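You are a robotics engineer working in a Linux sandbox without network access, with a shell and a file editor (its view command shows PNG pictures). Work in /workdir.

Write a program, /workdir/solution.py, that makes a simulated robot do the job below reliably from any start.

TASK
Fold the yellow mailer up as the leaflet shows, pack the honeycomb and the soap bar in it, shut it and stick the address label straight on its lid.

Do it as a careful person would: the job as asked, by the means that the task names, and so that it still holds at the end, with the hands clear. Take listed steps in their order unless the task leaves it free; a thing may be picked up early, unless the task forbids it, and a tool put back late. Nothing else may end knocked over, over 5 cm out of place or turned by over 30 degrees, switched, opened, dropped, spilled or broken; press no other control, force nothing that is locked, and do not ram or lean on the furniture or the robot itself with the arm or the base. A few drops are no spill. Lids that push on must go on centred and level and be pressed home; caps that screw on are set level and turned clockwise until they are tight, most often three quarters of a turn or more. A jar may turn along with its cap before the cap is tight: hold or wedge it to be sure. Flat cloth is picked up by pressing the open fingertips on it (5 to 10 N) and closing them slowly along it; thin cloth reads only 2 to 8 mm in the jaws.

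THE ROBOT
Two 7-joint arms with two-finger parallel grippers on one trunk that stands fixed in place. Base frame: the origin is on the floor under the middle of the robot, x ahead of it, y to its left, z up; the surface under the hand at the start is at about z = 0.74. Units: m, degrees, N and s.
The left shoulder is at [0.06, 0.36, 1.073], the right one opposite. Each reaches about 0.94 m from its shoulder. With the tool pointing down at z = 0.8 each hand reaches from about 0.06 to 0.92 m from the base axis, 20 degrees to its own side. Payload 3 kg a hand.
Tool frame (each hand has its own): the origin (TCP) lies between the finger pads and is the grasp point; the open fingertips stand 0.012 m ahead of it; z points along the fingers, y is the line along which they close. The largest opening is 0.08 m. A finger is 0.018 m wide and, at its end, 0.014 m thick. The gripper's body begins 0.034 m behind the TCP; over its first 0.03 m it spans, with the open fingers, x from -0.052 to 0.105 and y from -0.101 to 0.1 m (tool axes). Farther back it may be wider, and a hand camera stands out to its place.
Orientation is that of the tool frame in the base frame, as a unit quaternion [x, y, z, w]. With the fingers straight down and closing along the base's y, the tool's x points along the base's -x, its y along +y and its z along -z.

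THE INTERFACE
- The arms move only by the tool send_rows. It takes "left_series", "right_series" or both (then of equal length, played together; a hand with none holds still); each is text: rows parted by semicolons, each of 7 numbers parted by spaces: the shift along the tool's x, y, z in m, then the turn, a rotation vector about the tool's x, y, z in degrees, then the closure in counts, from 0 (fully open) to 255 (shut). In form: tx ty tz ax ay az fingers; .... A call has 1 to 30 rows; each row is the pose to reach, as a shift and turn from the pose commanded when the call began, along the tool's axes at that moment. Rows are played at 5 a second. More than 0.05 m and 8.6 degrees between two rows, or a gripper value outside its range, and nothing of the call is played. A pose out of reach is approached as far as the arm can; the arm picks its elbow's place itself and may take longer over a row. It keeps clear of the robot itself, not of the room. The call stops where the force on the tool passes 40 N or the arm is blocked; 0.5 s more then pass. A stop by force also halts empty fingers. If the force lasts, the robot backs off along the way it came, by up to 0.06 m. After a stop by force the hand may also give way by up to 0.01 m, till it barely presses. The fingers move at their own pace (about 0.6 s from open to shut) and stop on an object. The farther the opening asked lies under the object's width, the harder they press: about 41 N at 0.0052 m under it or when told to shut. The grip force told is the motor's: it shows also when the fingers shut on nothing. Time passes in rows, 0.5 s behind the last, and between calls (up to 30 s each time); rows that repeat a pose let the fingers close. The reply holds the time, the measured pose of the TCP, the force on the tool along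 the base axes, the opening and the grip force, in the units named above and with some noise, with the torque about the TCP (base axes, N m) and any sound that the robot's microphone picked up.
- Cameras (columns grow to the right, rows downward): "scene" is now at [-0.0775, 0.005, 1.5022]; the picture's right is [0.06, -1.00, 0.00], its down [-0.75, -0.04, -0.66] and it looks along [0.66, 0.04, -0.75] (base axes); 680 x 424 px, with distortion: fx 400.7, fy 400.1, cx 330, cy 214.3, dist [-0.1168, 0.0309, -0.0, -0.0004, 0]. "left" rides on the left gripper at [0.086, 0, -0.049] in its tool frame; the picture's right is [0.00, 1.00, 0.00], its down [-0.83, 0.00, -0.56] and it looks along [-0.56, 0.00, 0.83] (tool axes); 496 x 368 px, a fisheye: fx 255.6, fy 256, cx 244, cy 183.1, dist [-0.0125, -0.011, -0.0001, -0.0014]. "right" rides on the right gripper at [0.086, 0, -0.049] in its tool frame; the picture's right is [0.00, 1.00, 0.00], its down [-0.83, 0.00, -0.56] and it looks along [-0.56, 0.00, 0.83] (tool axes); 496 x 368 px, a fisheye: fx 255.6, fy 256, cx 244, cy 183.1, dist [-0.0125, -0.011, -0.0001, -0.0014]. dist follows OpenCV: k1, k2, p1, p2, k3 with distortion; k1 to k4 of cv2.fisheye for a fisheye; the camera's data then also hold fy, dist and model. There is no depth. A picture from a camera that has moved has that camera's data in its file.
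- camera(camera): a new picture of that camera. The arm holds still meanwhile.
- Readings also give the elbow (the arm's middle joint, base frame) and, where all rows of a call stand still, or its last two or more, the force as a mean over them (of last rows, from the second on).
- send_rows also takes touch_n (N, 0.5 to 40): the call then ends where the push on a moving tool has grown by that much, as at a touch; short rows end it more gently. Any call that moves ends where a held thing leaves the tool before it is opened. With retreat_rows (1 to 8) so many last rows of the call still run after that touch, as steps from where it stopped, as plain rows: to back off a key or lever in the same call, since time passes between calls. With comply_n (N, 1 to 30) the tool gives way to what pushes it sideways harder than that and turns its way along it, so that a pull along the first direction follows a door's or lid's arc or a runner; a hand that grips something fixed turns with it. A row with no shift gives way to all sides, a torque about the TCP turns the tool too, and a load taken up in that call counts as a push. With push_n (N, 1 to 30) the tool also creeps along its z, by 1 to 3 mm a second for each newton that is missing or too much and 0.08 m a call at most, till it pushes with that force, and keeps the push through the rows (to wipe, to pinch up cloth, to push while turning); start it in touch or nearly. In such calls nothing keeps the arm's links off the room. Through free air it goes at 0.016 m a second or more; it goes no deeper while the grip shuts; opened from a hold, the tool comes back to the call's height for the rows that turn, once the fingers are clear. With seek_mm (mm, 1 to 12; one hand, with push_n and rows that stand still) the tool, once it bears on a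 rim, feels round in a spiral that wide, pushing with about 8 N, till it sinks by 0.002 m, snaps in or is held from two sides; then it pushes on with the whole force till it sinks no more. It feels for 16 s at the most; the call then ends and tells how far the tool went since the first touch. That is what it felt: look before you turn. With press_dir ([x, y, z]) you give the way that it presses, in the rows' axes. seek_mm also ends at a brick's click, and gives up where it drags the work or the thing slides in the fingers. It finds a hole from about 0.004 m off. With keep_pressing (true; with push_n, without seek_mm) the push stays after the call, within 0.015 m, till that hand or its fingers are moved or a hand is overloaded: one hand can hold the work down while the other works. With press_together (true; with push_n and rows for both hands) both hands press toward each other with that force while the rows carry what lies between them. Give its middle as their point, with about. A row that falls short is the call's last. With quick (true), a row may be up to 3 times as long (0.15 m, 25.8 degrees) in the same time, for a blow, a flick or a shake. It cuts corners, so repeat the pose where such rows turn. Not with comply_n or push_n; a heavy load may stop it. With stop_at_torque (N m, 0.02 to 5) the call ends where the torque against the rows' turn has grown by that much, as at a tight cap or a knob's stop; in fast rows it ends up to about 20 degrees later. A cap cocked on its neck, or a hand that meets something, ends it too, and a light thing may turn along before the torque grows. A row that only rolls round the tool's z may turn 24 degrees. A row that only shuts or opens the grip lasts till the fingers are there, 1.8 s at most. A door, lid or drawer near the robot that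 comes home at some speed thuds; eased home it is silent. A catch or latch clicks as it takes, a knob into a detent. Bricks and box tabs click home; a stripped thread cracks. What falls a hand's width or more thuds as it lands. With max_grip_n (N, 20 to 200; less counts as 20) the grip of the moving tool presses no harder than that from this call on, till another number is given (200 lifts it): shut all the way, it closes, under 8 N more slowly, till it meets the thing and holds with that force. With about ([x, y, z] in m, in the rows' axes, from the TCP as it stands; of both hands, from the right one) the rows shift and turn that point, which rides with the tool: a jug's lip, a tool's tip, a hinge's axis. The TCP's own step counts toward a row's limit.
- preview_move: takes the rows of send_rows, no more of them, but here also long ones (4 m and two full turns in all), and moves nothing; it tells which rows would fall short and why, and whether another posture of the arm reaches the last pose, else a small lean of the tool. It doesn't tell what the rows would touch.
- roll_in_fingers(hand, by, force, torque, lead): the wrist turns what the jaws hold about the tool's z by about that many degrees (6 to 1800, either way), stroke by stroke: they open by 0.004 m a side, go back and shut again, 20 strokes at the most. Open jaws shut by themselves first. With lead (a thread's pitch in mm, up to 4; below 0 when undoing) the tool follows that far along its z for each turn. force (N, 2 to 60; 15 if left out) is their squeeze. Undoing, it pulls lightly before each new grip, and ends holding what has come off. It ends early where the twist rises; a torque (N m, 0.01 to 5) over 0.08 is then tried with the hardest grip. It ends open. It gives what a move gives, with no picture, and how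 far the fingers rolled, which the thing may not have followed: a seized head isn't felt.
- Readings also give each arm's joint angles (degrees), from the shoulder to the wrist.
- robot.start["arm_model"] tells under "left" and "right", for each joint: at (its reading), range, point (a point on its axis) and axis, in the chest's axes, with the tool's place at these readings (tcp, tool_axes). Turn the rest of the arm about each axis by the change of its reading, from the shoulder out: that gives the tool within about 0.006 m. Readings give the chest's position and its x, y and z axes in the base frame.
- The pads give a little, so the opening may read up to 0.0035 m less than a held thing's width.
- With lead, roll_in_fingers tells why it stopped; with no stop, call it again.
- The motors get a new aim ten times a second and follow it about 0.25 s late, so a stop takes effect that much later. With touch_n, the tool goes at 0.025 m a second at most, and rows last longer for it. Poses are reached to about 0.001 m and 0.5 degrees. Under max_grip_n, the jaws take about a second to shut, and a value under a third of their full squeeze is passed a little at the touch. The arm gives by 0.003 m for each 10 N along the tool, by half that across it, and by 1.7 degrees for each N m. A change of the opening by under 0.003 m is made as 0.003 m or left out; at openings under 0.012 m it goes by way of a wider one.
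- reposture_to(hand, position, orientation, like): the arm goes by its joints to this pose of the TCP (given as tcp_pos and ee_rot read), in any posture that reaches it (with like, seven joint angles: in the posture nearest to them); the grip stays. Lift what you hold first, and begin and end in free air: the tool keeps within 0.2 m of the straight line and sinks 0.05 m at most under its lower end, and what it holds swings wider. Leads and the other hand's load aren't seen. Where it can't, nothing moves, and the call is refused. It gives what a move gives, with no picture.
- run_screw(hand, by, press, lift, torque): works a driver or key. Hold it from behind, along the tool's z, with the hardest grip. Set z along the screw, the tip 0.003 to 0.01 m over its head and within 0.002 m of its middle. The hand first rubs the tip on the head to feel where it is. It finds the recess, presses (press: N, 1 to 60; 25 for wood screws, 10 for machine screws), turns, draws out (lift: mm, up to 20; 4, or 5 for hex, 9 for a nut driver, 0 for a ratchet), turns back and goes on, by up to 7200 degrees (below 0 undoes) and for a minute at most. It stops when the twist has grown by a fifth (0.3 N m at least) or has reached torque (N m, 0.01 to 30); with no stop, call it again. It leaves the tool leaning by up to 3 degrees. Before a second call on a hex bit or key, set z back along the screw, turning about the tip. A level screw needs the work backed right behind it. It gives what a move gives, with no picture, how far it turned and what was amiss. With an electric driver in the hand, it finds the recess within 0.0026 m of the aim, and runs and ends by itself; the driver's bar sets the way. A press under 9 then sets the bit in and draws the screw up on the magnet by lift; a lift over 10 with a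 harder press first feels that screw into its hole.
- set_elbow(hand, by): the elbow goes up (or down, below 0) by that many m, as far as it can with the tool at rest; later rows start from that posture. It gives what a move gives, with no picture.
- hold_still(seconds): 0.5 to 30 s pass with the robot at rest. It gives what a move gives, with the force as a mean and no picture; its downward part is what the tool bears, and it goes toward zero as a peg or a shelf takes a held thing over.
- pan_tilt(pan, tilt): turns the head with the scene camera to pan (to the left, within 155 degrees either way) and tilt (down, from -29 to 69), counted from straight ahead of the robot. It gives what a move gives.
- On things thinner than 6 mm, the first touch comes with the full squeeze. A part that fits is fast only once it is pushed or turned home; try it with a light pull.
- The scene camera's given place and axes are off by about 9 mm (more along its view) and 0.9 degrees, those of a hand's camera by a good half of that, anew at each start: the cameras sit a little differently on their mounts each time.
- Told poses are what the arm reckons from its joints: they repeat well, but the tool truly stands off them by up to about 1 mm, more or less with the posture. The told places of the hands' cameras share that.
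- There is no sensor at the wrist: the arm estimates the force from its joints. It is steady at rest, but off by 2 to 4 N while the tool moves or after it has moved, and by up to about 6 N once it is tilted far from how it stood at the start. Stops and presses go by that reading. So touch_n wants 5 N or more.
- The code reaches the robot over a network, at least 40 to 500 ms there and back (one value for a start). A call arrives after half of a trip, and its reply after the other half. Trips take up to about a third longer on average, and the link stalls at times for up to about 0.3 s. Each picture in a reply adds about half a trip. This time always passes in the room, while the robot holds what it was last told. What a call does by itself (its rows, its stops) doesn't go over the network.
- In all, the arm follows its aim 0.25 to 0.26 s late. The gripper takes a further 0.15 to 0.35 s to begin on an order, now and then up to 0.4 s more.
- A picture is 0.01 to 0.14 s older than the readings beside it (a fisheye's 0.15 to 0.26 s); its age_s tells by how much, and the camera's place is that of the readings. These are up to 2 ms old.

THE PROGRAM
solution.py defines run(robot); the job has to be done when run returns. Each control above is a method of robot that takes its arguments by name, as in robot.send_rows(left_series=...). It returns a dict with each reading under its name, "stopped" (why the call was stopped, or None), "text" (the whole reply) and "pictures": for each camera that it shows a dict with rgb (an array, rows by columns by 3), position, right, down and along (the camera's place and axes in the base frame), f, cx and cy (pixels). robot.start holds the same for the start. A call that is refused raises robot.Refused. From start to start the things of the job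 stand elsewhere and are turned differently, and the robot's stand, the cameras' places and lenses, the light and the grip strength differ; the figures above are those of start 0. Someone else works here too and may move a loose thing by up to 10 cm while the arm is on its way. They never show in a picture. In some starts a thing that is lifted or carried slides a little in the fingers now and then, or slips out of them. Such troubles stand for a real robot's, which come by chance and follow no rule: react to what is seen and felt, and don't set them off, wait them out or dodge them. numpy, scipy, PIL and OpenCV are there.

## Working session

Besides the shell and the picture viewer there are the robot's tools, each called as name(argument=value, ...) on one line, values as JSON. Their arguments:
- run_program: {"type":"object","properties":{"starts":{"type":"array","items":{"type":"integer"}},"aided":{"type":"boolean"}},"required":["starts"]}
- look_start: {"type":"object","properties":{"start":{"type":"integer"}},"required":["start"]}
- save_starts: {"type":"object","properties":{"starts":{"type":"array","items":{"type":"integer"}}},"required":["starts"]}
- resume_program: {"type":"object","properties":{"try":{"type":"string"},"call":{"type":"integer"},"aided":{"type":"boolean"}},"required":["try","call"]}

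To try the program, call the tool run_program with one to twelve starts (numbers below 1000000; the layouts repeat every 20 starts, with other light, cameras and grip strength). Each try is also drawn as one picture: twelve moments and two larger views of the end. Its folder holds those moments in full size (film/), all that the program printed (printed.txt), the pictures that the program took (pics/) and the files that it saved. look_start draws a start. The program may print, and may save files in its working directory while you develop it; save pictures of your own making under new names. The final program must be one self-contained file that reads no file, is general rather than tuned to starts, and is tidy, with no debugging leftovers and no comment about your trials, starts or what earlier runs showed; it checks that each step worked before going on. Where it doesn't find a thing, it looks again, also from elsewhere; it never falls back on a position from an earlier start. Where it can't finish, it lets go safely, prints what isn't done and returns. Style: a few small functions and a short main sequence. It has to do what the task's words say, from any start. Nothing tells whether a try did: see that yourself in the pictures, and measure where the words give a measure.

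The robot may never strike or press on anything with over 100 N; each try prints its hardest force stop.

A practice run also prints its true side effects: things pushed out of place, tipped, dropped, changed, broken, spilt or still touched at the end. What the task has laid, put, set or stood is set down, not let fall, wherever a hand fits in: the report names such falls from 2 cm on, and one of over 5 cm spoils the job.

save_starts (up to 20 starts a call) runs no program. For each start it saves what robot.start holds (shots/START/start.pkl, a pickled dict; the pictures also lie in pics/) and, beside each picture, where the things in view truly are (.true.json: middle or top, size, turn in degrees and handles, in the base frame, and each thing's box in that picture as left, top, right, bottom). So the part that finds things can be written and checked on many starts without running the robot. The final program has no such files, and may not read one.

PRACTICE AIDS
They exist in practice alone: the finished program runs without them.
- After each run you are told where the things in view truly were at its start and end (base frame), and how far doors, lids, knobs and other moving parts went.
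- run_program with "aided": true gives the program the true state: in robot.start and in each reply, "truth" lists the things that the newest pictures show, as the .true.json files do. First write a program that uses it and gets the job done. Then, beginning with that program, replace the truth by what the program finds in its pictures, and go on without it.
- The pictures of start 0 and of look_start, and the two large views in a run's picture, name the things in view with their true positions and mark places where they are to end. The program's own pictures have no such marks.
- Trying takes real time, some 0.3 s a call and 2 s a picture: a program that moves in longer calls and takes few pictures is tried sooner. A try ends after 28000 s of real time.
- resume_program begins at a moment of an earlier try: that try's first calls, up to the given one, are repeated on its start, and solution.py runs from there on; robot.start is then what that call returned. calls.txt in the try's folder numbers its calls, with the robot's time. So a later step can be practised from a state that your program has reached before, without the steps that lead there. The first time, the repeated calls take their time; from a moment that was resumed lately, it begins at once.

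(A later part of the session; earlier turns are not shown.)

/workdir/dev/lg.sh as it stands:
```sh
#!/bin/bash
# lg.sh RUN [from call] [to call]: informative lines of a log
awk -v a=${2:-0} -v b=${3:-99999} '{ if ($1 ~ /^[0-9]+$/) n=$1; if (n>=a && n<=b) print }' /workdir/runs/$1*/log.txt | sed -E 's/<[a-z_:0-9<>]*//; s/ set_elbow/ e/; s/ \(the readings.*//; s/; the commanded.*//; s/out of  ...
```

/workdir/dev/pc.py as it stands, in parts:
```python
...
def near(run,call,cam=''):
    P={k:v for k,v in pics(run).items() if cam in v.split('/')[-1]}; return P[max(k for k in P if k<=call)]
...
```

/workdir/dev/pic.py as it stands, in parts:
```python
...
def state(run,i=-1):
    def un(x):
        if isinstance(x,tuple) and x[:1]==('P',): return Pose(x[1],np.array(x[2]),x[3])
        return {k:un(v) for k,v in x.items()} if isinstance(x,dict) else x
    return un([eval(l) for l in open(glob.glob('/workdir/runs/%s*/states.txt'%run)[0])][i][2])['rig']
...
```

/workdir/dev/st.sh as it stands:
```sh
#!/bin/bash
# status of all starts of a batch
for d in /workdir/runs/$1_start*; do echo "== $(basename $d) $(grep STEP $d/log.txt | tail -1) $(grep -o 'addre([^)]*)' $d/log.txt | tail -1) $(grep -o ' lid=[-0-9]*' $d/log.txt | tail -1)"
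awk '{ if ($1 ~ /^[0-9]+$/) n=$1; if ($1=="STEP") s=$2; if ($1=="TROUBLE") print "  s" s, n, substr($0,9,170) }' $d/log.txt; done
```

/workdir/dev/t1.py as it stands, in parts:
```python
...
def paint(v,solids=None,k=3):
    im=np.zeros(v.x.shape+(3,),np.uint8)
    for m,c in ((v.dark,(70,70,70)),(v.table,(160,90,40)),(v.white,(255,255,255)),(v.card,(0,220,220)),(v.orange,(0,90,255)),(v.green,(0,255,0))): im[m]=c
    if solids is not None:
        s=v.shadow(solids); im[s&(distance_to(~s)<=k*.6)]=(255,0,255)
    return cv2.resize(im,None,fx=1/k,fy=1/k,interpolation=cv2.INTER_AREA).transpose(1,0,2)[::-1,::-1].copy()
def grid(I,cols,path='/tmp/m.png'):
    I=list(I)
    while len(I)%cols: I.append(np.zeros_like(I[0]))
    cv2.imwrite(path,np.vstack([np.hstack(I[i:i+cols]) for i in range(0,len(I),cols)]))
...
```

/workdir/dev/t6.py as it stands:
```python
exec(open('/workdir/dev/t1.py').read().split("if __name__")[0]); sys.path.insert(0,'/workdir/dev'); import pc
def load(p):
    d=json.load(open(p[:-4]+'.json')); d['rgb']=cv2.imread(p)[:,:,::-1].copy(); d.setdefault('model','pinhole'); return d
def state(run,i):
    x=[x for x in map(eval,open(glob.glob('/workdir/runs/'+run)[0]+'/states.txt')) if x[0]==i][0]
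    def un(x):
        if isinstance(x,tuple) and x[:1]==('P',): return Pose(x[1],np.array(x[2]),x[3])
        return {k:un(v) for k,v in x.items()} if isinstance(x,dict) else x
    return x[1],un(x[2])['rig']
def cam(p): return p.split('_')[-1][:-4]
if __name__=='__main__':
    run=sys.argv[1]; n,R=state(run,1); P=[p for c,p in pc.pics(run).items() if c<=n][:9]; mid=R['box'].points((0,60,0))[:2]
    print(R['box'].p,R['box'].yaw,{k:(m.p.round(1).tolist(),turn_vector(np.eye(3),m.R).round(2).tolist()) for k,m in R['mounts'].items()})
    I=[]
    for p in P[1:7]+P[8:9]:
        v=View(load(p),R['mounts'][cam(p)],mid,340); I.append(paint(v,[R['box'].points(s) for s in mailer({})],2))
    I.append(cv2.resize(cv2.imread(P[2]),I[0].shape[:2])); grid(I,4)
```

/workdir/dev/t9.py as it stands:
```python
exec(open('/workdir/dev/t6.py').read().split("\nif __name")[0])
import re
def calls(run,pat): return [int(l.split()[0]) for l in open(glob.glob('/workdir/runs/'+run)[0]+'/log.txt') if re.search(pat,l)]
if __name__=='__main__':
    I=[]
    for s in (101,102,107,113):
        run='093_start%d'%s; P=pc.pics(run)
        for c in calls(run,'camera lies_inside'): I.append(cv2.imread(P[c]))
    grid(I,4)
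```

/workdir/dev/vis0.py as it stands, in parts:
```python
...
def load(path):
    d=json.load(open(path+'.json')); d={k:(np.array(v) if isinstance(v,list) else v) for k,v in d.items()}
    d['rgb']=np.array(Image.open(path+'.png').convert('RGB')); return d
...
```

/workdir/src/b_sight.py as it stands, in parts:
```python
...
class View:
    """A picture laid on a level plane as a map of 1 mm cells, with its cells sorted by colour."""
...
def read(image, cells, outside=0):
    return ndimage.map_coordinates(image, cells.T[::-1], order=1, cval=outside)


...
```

run_program(starts=[103,108,119,246,200,204], aided=true)

```text
start 103: the program ran to its end; ended at 1562 s after 936 calls; force stops 0; side effects: none; picture: runs/102_start103/film.png
truly, at the start (base frame, m): yellow mailer middle [0.463, 0.006, 0.741], turned 155.0 degrees; honeycomb middle [0.333, 0.35, 0.75], turned -176.0 degrees; yellow mailer inside top [0.461, 0.002, 0.743], turned 155.0 degrees; soap bar middle [0.503, 0.334, 0.749], turned 92.0 degrees; address label middle [0.457, -0.348, 0.815], turned -68.0 degrees; yellow mailer left back ear middle [0.527, -0.124, 0.741], turned to 0.0 degrees (shut 90.0, open 0.0); yellow mailer left inner wall middle [0.635, -0.073, 0.741], turned to 0.0 degrees (shut 90.0, open 0.0); yellow mailer left wall top middle [0.604, -0.059, 0.741], turned to 0.0 degrees (shut 90.0, open 0.0); yellow mailer left outer wall middle [0.572, -0.044, 0.741], turned to 0.0 degrees (shut 90.0, open 0.0); yellow mailer front wall middle [0.502, 0.09, 0.741], turned to 0.0 degrees (shut 90.0, open 0.0); yellow mailer right front ear middle [0.4, 0.136, 0.741], turned to -0.0 degrees (shut 90.0, open 0.0); yellow mailer left lid wing middle [0.476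, -0.205, 0.741], turned to 0.0 degrees (shut 90.0, open 0.0); label feeder middle [0.488, -0.335, 0.777], turned -68.0 degrees; yellow mailer back wall middle [0.424, -0.079, 0.741], turned to -0.0 degrees (shut 90.0, open 0.0); yellow mailer left front ear middle [0.604, 0.042, 0.741], turned to -0.0 degrees (shut 90.0, open 0.0); yellow mailer lid middle [0.386, -0.161, 0.741], turned to -0.0 degrees (shut 90.0, open 0.0)
truly, at the end (base frame, m): address label middle [0.525, 0.0, 0.804], turned -91.0 degrees; label feeder middle [0.488, -0.335, 0.777], turned -68.0 degrees
truly, parts that move: yellow mailer left back ear turns from 90 (shut) to 0 (open) degrees: 0 at the start, 0 to 155.5 on the way, 89.5 at the end; yellow mailer left inner wall turns from 90 (shut) to 0 (open) degrees: 0 at the start, 0 to 112.8 on the way, 90.3 at the end; yellow mailer left wall top turns from 90 (shut) to 0 (open) degrees: 0 at the start, 0 to 89.7 on the way, 89 at the end; yellow mailer left outer wall turns from 90 (shut) to 0 (open) degrees: 0 at the start, 0 to 90.4 on the way, 89.6 at the end; yellow mailer front wall turns from 90 (shut) to 0 (open) degrees: 0 at the start, -18.8 to 110.3 on the way, 89.4 at the end; yellow mailer right front ear turns from 90 (shut) to 0 (open) degrees: -0 at the start, -4.1 to 149 on the way, 89.5 at the end; yellow mailer left lid wing turns from 90 (shut) to 0 (open) degrees: 0 at the start, 0 to 155.5 on the way, 92 at the end; yellow mailer back wall turns from 90 (shut) to 0 (open) degrees: -0 at the start, -0 to 134.1 on the way, 90.7 at the end
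step 13 call 919 left hand out of reach, approached as far as the arm can: row 1 (row 1: joint 5, 6 at its end (1 is at the shoulder); short by 0.018 m and 3.0 degrees)
Stopped: left hand out of reach, approached as far as the arm can: row 1 (row 1: joint 5, 6 at its end (1 is at the shoulder); short by 0.018 m and 3.0 degrees). Not done: stick the label on, end

start 108: the program ran to its end; ended at 573 s after 381 calls; force stops 0; side effects: none; picture: runs/102_start108/film.png
truly, at the start (base frame, m): yellow mailer middle [0.436, 0.03, 0.741], turned 4.0 degrees; honeycomb middle [0.359, 0.374, 0.75], turned 87.0 degrees; yellow mailer inside top [0.435, 0.034, 0.743], turned 4.0 degrees; soap bar middle [0.613, 0.251, 0.749], turned -25.0 degrees; address label middle [0.349, -0.254, 0.815], turned -120.0 degrees; yellow mailer right front ear middle [0.554, -0.054, 0.741], turned to -0.0 degrees (shut 90.0, open 0.0); yellow mailer front wall middle [0.442, -0.062, 0.741], turned to 0.0 degrees (shut 90.0, open 0.0); leaflet middle [0.815, -0.01, 0.873], turned -96.0 degrees; yellow mailer right outer wall middle [0.555, 0.038, 0.741], turned to 0.0 degrees (shut 90.0, open 0.0); yellow mailer right wall top middle [0.59, 0.04, 0.741], turned to 0.0 degrees (shut 90.0, open 0.0); label feeder middle [0.378, -0.271, 0.777], turned -120.0 degrees; yellow mailer right inner wall middle [0.625, 0.042, 0.741], turned to 0.0 degrees (shut 90.0, open 0.0); yellow mailer right lid wing middle [0.524, 0.222, 0.741], turned to 0.0 degrees (shut 90.0, open 0.0); yellow mailer tuck flap middle [0.418, 0.302, 0.741], turned to -0.0 degrees (shut 90.0, open 0.0); yellow mailer lid middle [0.424, 0.214, 0.741], turned to -0.0 degrees (shut 90.0,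 open 0.0); yellow mailer right back ear middle [0.542, 0.129, 0.741], turned to 0.0 degrees (shut 90.0, open 0.0)
truly, at the end (base frame, m): yellow mailer middle [0.524, 0.224, 0.741], turned -90.0 degrees; honeycomb middle [0.482, 0.501, 0.75], turned -180.0 degrees; yellow mailer inside top [0.528, 0.224, 0.743], turned -90.0 degrees; soap bar middle [0.363, 0.5, 0.749], turned 0.0 degrees; address label middle [0.349, -0.254, 0.815], turned -120.0 degrees; yellow mailer left front ear middle [0.472, 0.31, 0.781], turned to 86.7 degrees (shut 90.0, open 0.0); yellow mailer left inner wall middle [0.523, 0.413, 0.742], turned to 0.0 degrees (shut 90.0, open 0.0); yellow mailer left lid wing middle [0.642, 0.325, 0.851], turned to 0.1 degrees (shut 90.0, open 0.0); yellow mailer left wall top middle [0.523, 0.379, 0.742], turned to 0.0 degrees (shut 90.0, open 0.0); label feeder middle [0.378, -0.271, 0.777], turned -120.0 degrees; yellow mailer left outer wall middle [0.523, 0.344, 0.742], turned to 0.3 degrees (shut 90.0, open 0.0); yellow mailer left back ear middle [0.575, 0.309, 0.781], turned to 91.5 degrees (shut 90.0, open 0.0); yellow mailer tuck flap middle [0.682, 0.225, 0.928], turned to 1.1 degrees (shut 90.0, open 0.0); yellow mailer front wall middle [0.448, 0.224, 0.769], turned to 62.4 degrees (shut 90.0, open 0.0); yellow mailer lid middle [0.642, 0.225, 0.851], turned to -0.1 degrees (shut 90.0, open 0.0)
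truly, parts that move: yellow mailer right front ear turns from 90 (shut) to 0 (open) degrees: -0 at the start, -0 to 0.1 on the way, 0.1 at the end; yellow mailer front wall turns from 90 (shut) to 0 (open) degrees: 0 at the start, -20.7 to 111.4 on the way, 62.4 at the end; yellow mailer right outer wall turns from 90 (shut) to 0 (open) degrees: 0 at the start, -0.1 to 0.4 on the way, 0.3 at the end; yellow mailer right wall top turns from 90 (shut) to 0 (open) degrees: 0 at the start, 0 to 0.2 on the way, 0.1 at the end; yellow mailer right inner wall turns from 90 (shut) to 0 (open) degrees: 0 at the start, 0 to 0.1 on the way, 0 at the end; yellow mailer right lid wing turns from 90 (shut) to 0 (open) degrees: 0 at the start, 0 to 0.1 on the way, 0.1 at the end; yellow mailer tuck flap turns from 90 (shut) to 0 (open) degrees: -0 at the start, -0 to 1.2 on the way, 1.1 at the end; yellow mailer lid turns from 90 (shut) to 0 (open) degrees: -0 at the start, -3.5 to 0.5 on the way, -0.1 at the end
step 5 call 363 left hand out of reach, approached as far as the arm can: row 1 (row 1: joint 5, 6 at its end (1 is at the shoulder); short by 0.019 m and 4.0 degrees)
Stopped: left hand out of reach, approached as far as the arm can: row 1 (row 1: joint 5, 6 at its end (1 is at the shoulder); short by 0.019 m and 4.0 degrees). Not done: fold the right back ear, close the left side, fold the last ear, close the right side, pack the honeycomb, pack the soap bar, fold the wings, shut the lid, stick the label on, end

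start 119: the program ran to its end; ended at 1352 s after 932 calls; force stops 0; side effects: none; picture: runs/102_start119/film.png
truly, at the start (base frame, m): yellow mailer middle [0.478, -0.092, 0.741], turned 5.0 degrees; honeycomb middle [0.428, 0.278, 0.75], turned 30.0 degrees; yellow mailer inside top [0.478, -0.088, 0.743], turned 5.0 degrees; soap bar middle [0.546, 0.263, 0.749], turned -146.0 degrees; address label middle [0.481, -0.283, 0.815], turned -129.0 degrees; label feeder middle [0.507, -0.304, 0.777], turned -129.0 degrees; yellow mailer tuck flap middle [0.453, 0.179, 0.741], turned to -0.0 degrees (shut 90.0, open 0.0); yellow mailer front wall middle [0.486, -0.184, 0.741], turned to 0.0 degrees (shut 90.0, open 0.0); yellow mailer lid middle [0.461, 0.092, 0.741], turned to -0.0 degrees (shut 90.0, open 0.0); yellow mailer right front ear middle [0.598, -0.173, 0.741], turned to -0.0 degrees (shut 90.0, open 0.0); yellow mailer right lid wing middle [0.561, 0.102, 0.741], turned to 0.0 degrees (shut 90.0, open 0.0); yellow mailer left front ear middle [0.374, -0.193, 0.741], turned to -0.0 degrees (shut 90.0, open 0.0); yellow mailer right outer wall middle [0.597, -0.081, 0.741], turned to 0.0 degrees (shut 90.0, open 0.0); yellow mailer left lid wing middle [0.361, 0.084, 0.741], turned to 0.0 degrees (shut 90.0, open 0.0); yellow mailer left outer wall middle [0.358, -0.103, 0.741], turned to -0.0 degrees (shut 90.0, open 0.0); yellow mailer right wall top middle [0.632, -0.077, 0.741], turned to 0.0 degrees (shut 90.0, open 0.0)
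truly, at the end (base frame, m): address label middle [0.557, 0.043, 0.804], turned -92.0 degrees; label feeder middle [0.507, -0.304, 0.777], turned -129.0 degrees
truly, parts that move: yellow mailer tuck flap turns from 90 (shut) to 0 (open) degrees: -0 at the start, -1.5 to 120.1 on the way, 88.5 at the end; yellow mailer front wall turns from 90 (shut) to 0 (open) degrees: 0 at the start, -21.6 to 111.2 on the way, 89.4 at the end; yellow mailer lid turns from 90 (shut) to 0 (open) degrees: -0 at the start, -39.7 to 91.5 on the way, 91.5 at the end; yellow mailer right front ear turns from 90 (shut) to 0 (open) degrees: -0 at the start, -3.5 to 159.1 on the way, 89.5 at the end; yellow mailer right lid wing turns from 90 (shut) to 0 (open) degrees: 0 at the start, 0 to 159.9 on the way, 93.7 at the end; yellow mailer left front ear turns from 90 (shut) to 0 (open) degrees: -0 at the start, -0 to 145 on the way, 89.5 at the end; yellow mailer right outer wall turns from 90 (shut) to 0 (open) degrees: 0 at the start, -0.7 to 90.5 on the way, 89.6 at the end; yellow mailer left lid wing turns from 90 (shut) to 0 (open) degrees: 0 at the start, 0 to 156.4 on the way, 92 at the end

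start 246: the program ran to its end; ended at 215 s after 154 calls; force stops 0; side effects: none; picture: runs/102_start246/film.png
truly, at the start (base frame, m): yellow mailer middle [0.392, 0.085, 0.741], turned -111.0 degrees; honeycomb middle [0.376, 0.402, 0.75], turned -145.0 degrees; yellow mailer inside top [0.396, 0.084, 0.743], turned -111.0 degrees; soap bar middle [0.63, 0.426, 0.749], turned -106.0 degrees; address label middle [0.326, -0.258, 0.815], turned -63.0 degrees; yellow mailer right lid wing middle [0.529, -0.075, 0.741], turned to 0.0 degrees (shut 90.0, open 0.0); yellow mailer right back ear middle [0.437, -0.053, 0.741], turned to 0.0 degrees (shut 90.0, open 0.0); yellow mailer lid middle [0.564, 0.019, 0.741], turned to -0.0 degrees (shut 90.0, open 0.0); yellow mailer back wall middle [0.479, 0.051, 0.741], turned to -0.0 degrees (shut 90.0, open 0.0); yellow mailer tuck flap middle [0.646, -0.013, 0.741], turned to -0.0 degrees (shut 90.0, open 0.0); yellow mailer right outer wall middle [0.349, -0.027, 0.741], turned to 0.0 degrees (shut 90.0, open 0.0); yellow mailer right wall top middle [0.336, -0.059, 0.741], turned to 0.0 degrees (shut 90.0, open 0.0); yellow mailer left lid wing middle [0.601, 0.112, 0.741], turned to 0.0 degrees (shut 90.0, open 0.0); yellow mailer right inner wall middle [0.324, -0.091, 0.741], turned to 0.0 degrees (shut 90.0, open 0.0); label feeder middle [0.355, -0.243, 0.777], turned -63.0 degrees; yellow mailer left back ear middle [0.518, 0.157, 0.741], turned to 0.0 degrees (shut 90.0, open 0.0)
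truly, at the end (base frame, m): yellow mailer middle [0.392, 0.085, 0.741], turned -111.0 degrees; honeycomb middle [0.376, 0.402, 0.75], turned -145.0 degrees; yellow mailer inside top [0.396, 0.084, 0.743], turned -111.0 degrees; soap bar middle [0.481, 0.511, 0.749], turned 0.0 degrees; address label middle [0.326, -0.258, 0.815], turned -63.0 degrees; label feeder middle [0.355, -0.243, 0.777], turned -63.0 degrees; yellow mailer left inner wall middle [0.46, 0.262, 0.741], turned to 0.0 degrees (shut 90.0, open 0.0); yellow mailer left wall top middle [0.448, 0.23, 0.741], turned to 0.0 degrees (shut 90.0, open 0.0)
truly, parts that move: yellow mailer right lid wing turns from 90 (shut) to 0 (open) degrees: 0 at the start, 0 to 0 on the way, 0 at the end; yellow mailer right back ear turns from 90 (shut) to 0 (open) degrees: 0 at the start, 0 to 0 on the way, 0 at the end; yellow mailer lid turns from 90 (shut) to 0 (open) degrees: -0 at the start, -0 to -0 on the way, -0 at the end; yellow mailer back wall turns from 90 (shut) to 0 (open) degrees: -0 at the start, -0 to -0 on the way, -0 at the end; yellow mailer tuck flap turns from 90 (shut) to 0 (open) degrees: -0 at the start, -0 to -0 on the way, -0 at the end; yellow mailer right outer wall turns from 90 (shut) to 0 (open) degrees: 0 at the start, 0 to 0 on the way, 0 at the end; yellow mailer right wall top turns from 90 (shut) to 0 (open) degrees: 0 at the start, 0 to 0 on the way, 0 at the end; yellow mailer left lid wing turns from 90 (shut) to 0 (open) degrees: 0 at the start, 0 to 0 on the way, 0 at the end
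step 1 call 143 the honeycomb is not where it was
Stopped: the honeycomb is not where it was. Not done: make room, lift the front wall, fold the front and back walls, fold the left ears, fold the right back ear, close the left side, fold the last ear, close the right side, pack the honeycomb, pack the soap bar, fold the wings, shut the lid, stick the label on, end

start 200: the program ran to its end; ended at 1253 s after 859 calls; force stops 0; side effects: none; picture: runs/102_start200/film.png
truly, at the start (base frame, m): yellow mailer middle [0.515, 0.03, 0.741], turned -97.0 degrees; honeycomb middle [0.651, 0.3, 0.75], turned 115.0 degrees; yellow mailer inside top [0.519, 0.029, 0.743], turned -97.0 degrees; soap bar middle [0.652, 0.439, 0.749], turned 99.0 degrees; address label middle [0.5, -0.269, 0.815], turned -104.0 degrees; yellow mailer left inner wall middle [0.539, 0.217, 0.741], turned to 0.0 degrees (shut 90.0, open 0.0); yellow mailer left wall top middle [0.535, 0.183, 0.741], turned to 0.0 degrees (shut 90.0, open 0.0); yellow mailer left outer wall middle [0.53, 0.149, 0.741], turned to 0.0 degrees (shut 90.0, open 0.0); yellow mailer left front ear middle [0.438, 0.153, 0.741], turned to -0.0 degrees (shut 90.0, open 0.0); label feeder middle [0.532, -0.276, 0.777], turned -104.0 degrees; yellow mailer left back ear middle [0.62, 0.129, 0.741], turned to 0.0 degrees (shut 90.0, open 0.0); yellow mailer right back ear middle [0.591, -0.093, 0.741], turned to 0.0 degrees (shut 90.0, open 0.0); yellow mailer right lid wing middle [0.685, -0.094, 0.741], turned to 0.0 degrees (shut 90.0, open 0.0); yellow mailer right inner wall middle [0.49, -0.158, 0.741], turned to 0.0 degrees (shut 90.0, open 0.0); yellow mailer right wall top middle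 [0.494, -0.124, 0.741], turned to 0.0 degrees (shut 90.0, open 0.0); yellow mailer right outer wall middle [0.499, -0.089, 0.741], turned to 0.0 degrees (shut 90.0, open 0.0)
truly, at the end (base frame, m): address label middle [0.57, 0.05, 0.804], turned -91.0 degrees; label feeder middle [0.532, -0.276, 0.777], turned -104.0 degrees
truly, parts that move: yellow mailer left inner wall turns from 90 (shut) to 0 (open) degrees: 0 at the start, 0 to 112.1 on the way, 90.9 at the end; yellow mailer left wall top turns from 90 (shut) to 0 (open) degrees: 0 at the start, 0 to 89.5 on the way, 88.5 at the end; yellow mailer left outer wall turns from 90 (shut) to 0 (open) degrees: 0 at the start, -0.1 to 90.4 on the way, 89.6 at the end; yellow mailer left front ear turns from 90 (shut) to 0 (open) degrees: -0 at the start, -0 to 160.5 on the way, 89.5 at the end; yellow mailer left back ear turns from 90 (shut) to 0 (open) degrees: 0 at the start, 0 to 154.4 on the way, 89.6 at the end; yellow mailer right back ear turns from 90 (shut) to 0 (open) degrees: 0 at the start, -0.1 to 157.4 on the way, 89.5 at the end; yellow mailer right lid wing turns from 90 (shut) to 0 (open) degrees: 0 at the start, -0.3 to 165.4 on the way, 95.5 at the end; yellow mailer right inner wall turns from 90 (shut) to 0 (open) degrees: 0 at the start, 0 to 104.6 on the way, 89.5 at the end

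start 204: the program ran to its end; ended at 1317 s after 893 calls; force stops 1, the hardest at 40 N; side effects: none; picture: runs/102_start204/film.png
truly, at the start (base frame, m): yellow mailer middle [0.387, 0.111, 0.741], turned -99.0 degrees; honeycomb middle [0.476, 0.368, 0.75], turned 85.0 degrees; yellow mailer inside top [0.391, 0.11, 0.743], turned -99.0 degrees; soap bar middle [0.551, 0.244, 0.749], turned -99.0 degrees; address label middle [0.507, -0.296, 0.815], turned -73.0 degrees; yellow mailer right back ear middle [0.46, -0.015, 0.741], turned to 0.0 degrees (shut 90.0, open 0.0); yellow mailer right lid wing middle [0.554, -0.018, 0.741], turned to 0.0 degrees (shut 90.0, open 0.0); yellow mailer right wall top middle [0.362, -0.042, 0.741], turned to 0.0 degrees (shut 90.0, open 0.0); yellow mailer right outer wall middle [0.368, -0.008, 0.741], turned to 0.0 degrees (shut 90.0, open 0.0); yellow mailer right inner wall middle [0.357, -0.076, 0.742], turned to 0.0 degrees (shut 90.0, open 0.0); yellow mailer back wall middle [0.479, 0.096, 0.741], turned to 0.0 degrees (shut 90.0, open 0.0); yellow mailer lid middle [0.569, 0.081, 0.741], turned to 0.0 degrees (shut 90.0, open 0.0); label feeder middle [0.538, -0.286, 0.777], turned -73.0 degrees; yellow mailer tuck flap middle [0.656, 0.067, 0.741], turned to -0.0 degrees (shut 90.0, open 0.0); yellow mailer right front ear middle [0.279, 0.014, 0.741], turned to 0.0 degrees (shut 90.0, open 0.0); yellow mailer left inner wall middle [0.418, 0.297, 0.741], turned to 0.0 degrees (shut 90.0, open 0.0)
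truly, at the end (base frame, m): address label middle [0.575, 0.052, 0.805], turned -87.0 degrees; label feeder middle [0.538, -0.286, 0.777], turned -73.0 degrees
truly, parts that move: yellow mailer right back ear turns from 90 (shut) to 0 (open) degrees: 0 at the start, -0.1 to 157 on the way, 89.5 at the end; yellow mailer right lid wing turns from 90 (shut) to 0 (open) degrees: 0 at the start, 0 to 157.8 on the way, 92.9 at the end; yellow mailer right wall top turns from 90 (shut) to 0 (open) degrees: 0 at the start, 0 to 98.6 on the way, 89.7 at the end; yellow mailer right outer wall turns from 90 (shut) to 0 (open) degrees: 0 at the start, -0.6 to 90.4 on the way, 89.6 at the end; yellow mailer right inner wall turns from 90 (shut) to 0 (open) degrees: 0 at the start, 0 to 104.2 on the way, 89.6 at the end; yellow mailer back wall turns from 90 (shut) to 0 (open) degrees: 0 at the start, 0 to 135.9 on the way, 90.7 at the end; yellow mailer lid turns from 90 (shut) to 0 (open) degrees: 0 at the start, -37.9 to 91.5 on the way, 91.5 at the end; yellow mailer tuck flap turns from 90 (shut) to 0 (open) degrees: -0 at the start, -3.2 to 118.8 on the way, 88.5 at the end
step 13 call 876 left hand out of reach, approached as far as the arm can: row 1 (row 1: joint 5, 6 at its end (1 is at the shoulder); short by 0.006 m and 1.0 degrees)
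Stopped: left hand out of reach, approached as far as the arm can: row 1 (row 1: joint 5, 6 at its end (1 is at the shoulder); short by 0.006 m and 1.0 degrees). Not done: stick the label on, end
```

```bash
cd /workdir; dev/st.sh 102
```

```text
== 102_start103 STEP 13 869 t1446 real2294 addre(15,6,64,1,2)  lid=90
  s1 69 stopped in row 5 (left hand): the held thing left the tool; the commanded pose is now the measured one park_goods:795
  s13 919 left hand out of reach, approached as far as the arm can: row 1 (row 1: joint 5, 6 at its end (1 is at the shoulder); short by 0.018 m and 3.0 degrees) rest:590
  s13 924 left hand out of reach, approached as far as the arm can: row 2 (row 2: joint 5, 6 at its end (1 is at the shoulder); short by 0.01 m and 1.0 degrees) let_go:680
  s13 931 left hand out of reach, approached as far as the arm can: row 1 (row 1: joint 5, 6 at its end (1 is at the shoulder); short by 0.03 m and 4.0 degrees) rest:590
== 102_start108 STEP 5 286 t435 real602   lid=-0
  s5 311 left hand out of reach, approached as far as the arm can: row 1 (row 1: joint 5, 6 at its end (1 is at the shoulder); short by 0.021 m and 4.0 degrees) leave_front_wall:9
  s5 317 left hand out of reach, approached as far as the arm can: row 2 (row 2: joint 5, 6 at its end (1 is at the shoulder); short by 0.012 m and 0.0 degrees) let_go:680
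  s5 323 left hand out of reach, approached as far as the arm can: row 1 (row 1: joint 5, 6 at its end (1 is at the shoulder); short by 0.029 m and 1.0 degrees) rest:589
  s5 363 left hand out of reach, approached as far as the arm can: row 1 (row 1: joint 5, 6 at its end (1 is at the shoulder); short by 0.019 m and 4.0 degrees) leave_front_wall:9
  s5 369 left hand out of reach, approached as far as the arm can: row 2 (row 2: joint 5, 6 at its end (1 is at the shoulder); short by 0.007 m and 1.0 degrees) let_go:680
  s5 376 left hand out of reach, approached as far as the arm can: row 1 (row 1: joint 5, 6 at its end (1 is at the shoulder); short by 0.028 m and 1.0 degrees) rest:589
== 102_start119 STEP 14 932 t1351 real2151 addre(19,1,64,-0,2)  lid=91
== 102_start200 STEP 14 859 t1252 real2018 addre(17,1,64,-0,2)  lid=92
== 102_start204 STEP 13 827 t1218 real1908 addre(15,2,65,2,2)  lid=90
  s1 115 the soap bar is not where it was look_closely:765
  s2 145 stopped in row 5 (left hand): the force on the tool passed its limit at 40 N (the readings are from after the stop); the commanded pose is now the measured one drag:831
  s13 876 left hand out of reach, approached as far as the arm can: row 1 (row 1: joint 5, 6 at its end (1 is at the shoulder); short by 0.006 m and 1.0 degrees) rest:590
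  s13 881 left hand out of reach, approached as far as the arm can: row 2 (row 2: joint 5, 6 at its end (1 is at the shoulder); short by 0.01 m and 0.0 degrees) let_go:680
  s13 888 left hand out of reach, approached as far as the arm can: row 1 (row 1: joint 5, 6 at its end (1 is at the shoulder); short by 0.032 m and 4.0 degrees) rest:590
== 102_start246 STEP 1 52 t75 real65  
  s1 83 the honeycomb is not where it was look_closely:765
  s1 103 the honeycomb is not where it was look_closely:765
  s1 123 the honeycomb is not where it was look_closely:765
  s1 143 the honeycomb is not where it was look_closely:765
```

```bash
cd /workdir; W=190 dev/lg.sh 102_start108 296 314 | grep -v -E 'sight|crease'; echo; W=170 dev/lg.sh 102_start204 838 877 | grep -v sight; echo;  W=150 dev/lg.sh 102_start246 70 84; echo; W=150 dev/lg.sh 102_start103 58 84 | grep -v TROUBLE; echo;  W=150 dev/lg.sh 102_start204 104 116
```

```text
302  grip_front_wall:972 lo=2.9
305  leave_front_wall:977 lo=32.8
306  leave_front_wall:978 lq(-50,16,33,130,-163,-33,56)
307 e leave_front_wall:978 lq(-50,16,33,130,-163,-33,56) ! left hand OOR: row 1
308  leave_front_wall:978 lq(-50,16,33,130,-163,-33,56) ! left hand OOR: row 1 (row 1: joint 5, 6 at its end (1 is at the shoulder); short by 0.022 m and 4.0 degrees)
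309 e leave_front_wall:978 lq(-50,16,33,130,-163,-33,56) ! left hand OOR: row 1
310  leave_front_wall:978 lq(-49,16,33,130,-163,-33,56) ! left hand OOR: row 1 (row 1: joint 5, 6 at its end (1 is at the shoulder); short by 0.021 m and 4.0 degrees)
311 e leave_front_wall:978 lq(-49,16,33,130,-163,-33,56) ! left hand OOR: row 1
TROUBLE left hand OOR: row 1 (row 1: joint 5, 6 at its end (1 is at the shoulder); short by 0.021 m and 4.0 degrees) leave_front_wall:978
312  let_go:679 lq(-49,16,33,130,-163,-33,56) lo=47.8
313 e let_go:679 lq(-49,16,33,130,-163,-33,56) ! left hand OOR: row 1
314  let_go:680 lq(-50,15,33,130,-163,-33,56) ! left hand OOR: row 1 (row 1: joint 5, 6 at its end (1 is at the shoulder); short by 0.006 m and 0.0 degrees)

  label ('507,-297,-70', 'err 0.4,-0.6 2.5') 0.86
840  reach_for_label:1267 rlag(-1,-2,1)
841 reposture_to reach_for_label:1270
842 preview_move can_follow:482 ! every row is in reach
  label ('507,-297,-73', 'err -0.4,-0.7 0.2') 0.96
846  follow:1290 llag(-1,-1,-1) lo=33.9
847  follow:1290 addre(362,-60,83,17,0)
848  stick_label:1331 lo=0.2 addre(362,-57,89,17,0)
850  peel:1282 addre(362,-57,93,17,5)
851  peel:1282 addre(361,-56,94,17,9)
852  peel:1282 addre(360,-56,95,18,13)
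854  follow:1290 addre(356,-50,165,16,84)
857  follow:1290 addre(15,40,118,-1,83)
858  follow:1290 addre(15,9,94,1,27)
859  follow:1290 addre(15,3,75,2,2)
860  lay_label:1309 ro=0.0
862  lay_label:1311 rlag(1,-0,-1)
866  lay_label:1312 rlag(1,0,2)
867  lay_label:1312 rlag(1,0,4)
868  lay_label:1313 lo=12.2 addre(15,3,72,2,2)
869  follow:1290 addre(15,2,65,2,2)
871  rest:589 lq(-32,-9,61,141,-126,3,61)
872  rest:590 llag(-0,-2,-3) lq(-43,-17,44,139,-143,-31,61)
873  rest:590 llag(0,0,0) lq(-16,-11,18,135,-164,-33,78) ! left hand OOR: row 1 (row 1: joint 5, 6 at its end (1 is at the shoulder); short by 0.005 m and 1.0 degrees)
874 e rest:590 lq(-16,-11,18,135,-164,-33,78) ! left hand OOR: row 1
875  rest:590 lq(-16,-11,18,136,-164,-32,78) ! left hand OOR: row 1 (row 1: joint 5, 6 at its end (1 is at the shoulder); short by 0.006 m and 1.0 degrees)
876 e rest:590 lq(-16,-11,18,136,-164,-32,78) ! left hand OOR: row 1
TROUBLE left hand OOR: row 1 (row 1: joint 5, 6 at its end (1 is at the shoulder); short by 0.006 m and 1.0 degrees) rest:590
877  let_go:679 lq(-16,-11,18,136,-164,-32,78) lo=27.2

70  release_good:778 lo=52.6
  good honeycomb ('373,400,-147', 'err -3.0,-1.8 -1.8') 0.85
  good soap bar ('481,515,0', 'err 0.4,4.5 0.5') 0.85
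79  pick:767 lo=79.9
  good honeycomb None 0.43
TROUBLE the honeycomb is not where it was look_closely:765

  good honeycomb ('331,349,3', 'err -1.8,-0.8 -0.6') 0.9
  good honeycomb ('330,349,3', 'err -3.3,-1.2 -1.4') 0.92
68  pick:771 lo=54.9
69  park_goods:795 lo=46.9 honey(256,-263,10,27,0) ! stopped in row 5 (left hand): the held thing left the tool
70  let_go:679 lo=61.9
77  rest:590 llag(0,-1,-0)
78 reposture_to swing_out:596
81 reposture_to swing_out:596
  good honeycomb ('341,352,3', 'err -1.2,-1.5 0.5') 0.89

  good soap bar None 0.89
  good soap bar ('294,-97,-100', 'err -67.5,-562.4 82.1') 0.56
112  pick:767 llag(-1,-2,-1) lo=79.8
113  look_closely:763 llag(-0,0,0)
  good soap bar None 0.56
TROUBLE the soap bar is not where it was look_closely:765
```

```bash
cd /workdir && sed -n '/STEP 5/,/^306/p' runs/102_start108/log.txt | cut -c1-200 | grep -v -E 'wait|camera'; cat dev/k2.py; cat dev/kin.py | head -60; cat > /tmp/a.py <<'E'
exec(open('/workdir/dev/t9.py').read().split("\nif __name")[0])
I=[]
for run,c,cm,mid in (('102_start246',84,'left',(373,400)),('102_start204',105,'scene',(362,465)),('102_start204',110,'left',(362,465))):
    n,R=state(run,1); p=pc.near(run,c,cm); print(p); v=View(load(p),R['mounts'][cm],np.array(mid),170,15)
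    im=cv2.imread(p); I.append(np.vstack([cv2.resize(im,(600,420)),cv2.resize(paint(v,None,1),(600,600))]))
grid(I,3)
E
python3 /tmp/a.py
```

```text
STEP 5 286 t435 real602
287  look:712
288  look:715
  sight 3 523.6,94.1,-90.7 err -0.4,0.1 0.3 65,0 share 0.92
295  grip_front_wall:967 lo=36.0
296 set_elbow grip_front_wall:967
297  grip_front_wall:969
298 set_elbow grip_front_wall:969
  sight 1 523.1,93.3,-90.5 err -0.9,-0.7 0.5 68,-5 share 0.82
301  grip_front_wall:971
302  grip_front_wall:972 lo=2.9
303  bring:988
304 set_elbow bring:988
305  leave_front_wall:977 lo=32.8
306  leave_front_wall:978 lq(-50,16,33,130,-163,-33,56)
"""offline IK on src poses (mm)"""
import pickle,glob,json,numpy as np
from scipy.spatial.transform import Rotation as Rot
exec(''.join(open(f).read() for f in sorted(glob.glob('/workdir/src/[a-i]_*.py'))))
AM=pickle.load(open('/workdir/shots/0/start.pkl','rb'))['arm_model']; CH=np.array([0,0,1.073])
LO,HI=np.array(AM['left']['range']).T
ARR={h:[np.array(AM[h][k],float) for k in ('at','point','axis','tcp','tool_axes')] for h in ('left','right')}
def rodr(a,t):
    K=np.array([[0,-a[2],a[1]],[a[2],0,-a[0]],[-a[1],a[0],0]]); return np.eye(3)+np.sin(t)*K+(1-np.cos(t))*K@K
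def fk(h,q):
    at_,P,A,tcp,TA=ARR[h]; R=np.eye(3); t=np.zeros(3); T=[]
    for i in range(7):
        ax=R@A[i]; ax=ax/np.linalg.norm(ax); pt=R@P[i]+t; Q=rodr(ax,np.radians(q[i]-at_[i])); R=Q@R; t=Q@(t-pt)+pt; T.append((pt+CH,ax))
    return R@tcp+t+CH,R@TA.T,T
def ik(h,q,P,n=30):
    q=np.array(q,float); p,R=P.p/1000,P.R
    for _ in range(n):
        a,A,T=fk(h,q); e=np.r_[p-a,Rot.from_matrix(R@A.T).as_rotvec()*0.3]
        if np.linalg.norm(e)<2e-4: break
        J=np.array([np.r_[np.cross(ax,a-pt),ax*0.3] for pt,ax in T]).T
        for _ in range(3):
            d=np.degrees(J.T@np.linalg.solve(J@J.T+1e-5*np.eye(6),e)); bad=((q>=HI)&(d>0))|((q<=LO)&(d<0))
            if not bad.any(): break
            J[:,bad]=0
        q=np.clip(q+d*min(1,20/max(1e-9,np.abs(d).max())),LO,HI)
    return q,np.linalg.norm(e)*1000
def track(h,q,path):
    out=[]; a=path[0]
    for b in path:
        rv=turn_vector(a.R,b.R); n=int(max(length(b.p-a.p)/25,length(rv)/8))+1
        for i in range(1,n+1):
            q,e=ik(h,q,Pose(a.p+(b.p-a.p)*i/n,a.R@turn(rv,i/n)),8); out.append(np.r_[q,e,1000*fk(h,q)[2][3][0]])
        a=b
    return np.array(out)
def judge(h,like,path):
    q,e=ik(h,like,path[0],60)
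    if e>2: return -99,'--'
    Q=track(h,q,path); m=np.minimum(Q[:,:7]-LO,HI-Q[:,:7]).min(0); m[5]=min(m[5],Q[:,5].min()); err=Q[:,7].max()
    return (m.min() if err<1.5 else -err),'j%d%3.0f%s ez%.0f'%(m.argmin()+1,m.min(),'!%.0f'%err if err>1.5 else '',Q[:,10].min())
def layouts():
    for i in range(20):
        T={}
        for f in glob.glob('/workdir/shots/%d/pics/*.true.json'%i): T.update({t['name']:t for t in json.load(open(f))['things']})
        yield i,T
exec(open('/workdir/dev/geo.py').read()); exec(open('/workdir/dev/lib2.py').read()); exec(open('/workdir/dev/lib3.py').read())
LO=np.array([r[0] for r in AM['left']['range']]); HI=np.array([r[1] for r in AM['left']['range']])
def rodr(a,t):
    K=np.array([[0,-a[2],a[1]],[a[2],0,-a[0]],[-a[1],a[0],0]]); return np.eye(3)+np.sin(t)*K+(1-np.cos(t))*K@K
ARR={h:[np.array(AM[h][k],float) for k in ('at','point','axis','tcp','tool_axes')] for h in AM if h in('left','right')}
def fk(h,q):
    at_,P,A,tcp,TA=ARR[h]; R=np.eye(3); t=np.zeros(3); T=[]
    for i in range(7):
        ax=R@A[i]; ax=ax/np.linalg.norm(ax); pt=R@P[i]+t; Q=rodr(ax,np.radians(q[i]-at_[i])); R=Q@R; t=Q@(t-pt)+pt; T.append((pt+CH,ax))
    return R@tcp+t+CH,R@TA.T,T
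def step_to(h,q,p,R,sw=None,n=30):
    q=np.array(q,float)
    for _ in range(n):
        a,A,T=fk(h,q); e=np.r_[p-a,Rot.from_matrix(R@A.T).as_rotvec()*0.3]
        J=np.array([np.r_[np.cross(ax,a-pt),ax*0.3] for pt,ax in T]).T
        if sw is not None:
            s0=swivel(h,T); g=[(swivel(h,fk(h,q+d*0.1)[2])-s0)/0.1 for d in np.eye(7)]
            J=np.vstack([J,np.array(g)*0.1]); e=np.r_[e,np.radians(sw-s0)*0.1]
        if np.linalg.norm(e)<2e-4: break
        d=np.degrees(J.T@np.linalg.solve(J@J.T+1e-5*np.eye(len(e)),e)); q=np.clip(q+d*min(1,20/np.abs(d).max()),LO,HI)
    return q,np.linalg.norm(e[:6])*1000
def track(h,q,path):
    out=[]; a,A,_=fk(h,q)
    for w in path:
        p,R=w[:2]; rv=Rot.from_matrix(R@A.T).as_rotvec(); n=int(max(np.linalg.norm(p-a)/0.015,np.linalg.norm(rv)/0.08))+1
        for i in range(1,n+1):
            q,e=step_to(h,q,a+(p-a)*i/n,Rot.from_rotvec(rv*i/n).as_matrix()@A,n=8); out.append(np.r_[q,e])
        a,A=p,R
    return np.array(out)
def seed(h,p,R,sw):
    best=None
    for q0 in ([-30,50,60,125,-50,60,-50],[-100,54,106,140,-54,72,-55],[0,0,0,130,0,60,-90],[0,0,0,130,0,60,40]):
        q,e=step_to(h,q0,p,R,sw,60); e+=abs(swivel(h,fk(h,q)[2])-sw)+(50 if q[5]<0 else 0)
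        if best is None or e<best[1]: best=(q,e)
        if e<2: break
    return best
def study(name,h,path,sws=(-20,0,20,40,60,75,90)):
    s='%-14s'%name
    for sw in sws:
        q,e=seed(h,*path[0][:2],sw)
        if e>5: s+=' | %3d: ---------- '%sw; continue
        Q=track(h,q,path); m=np.minimum(Q[:,:7]-LO,HI-Q[:,:7]).min(0); m[5]=99
        s+=' | %3d: %3.0f j%d%3.0f%s>%3.0f'%(sw,Q[:,5].min(),m.argmin()+1,m.min(),'!' if Q[:,7].max()>2 else ' ',swivel(h,fk(h,Q[-1,:7])[2]))
    print(s)
/workdir/runs/102_start246/pics/099_left.png
/workdir/runs/102_start204/pics/116_scene.png
/workdir/runs/102_start204/pics/126_left.png
```

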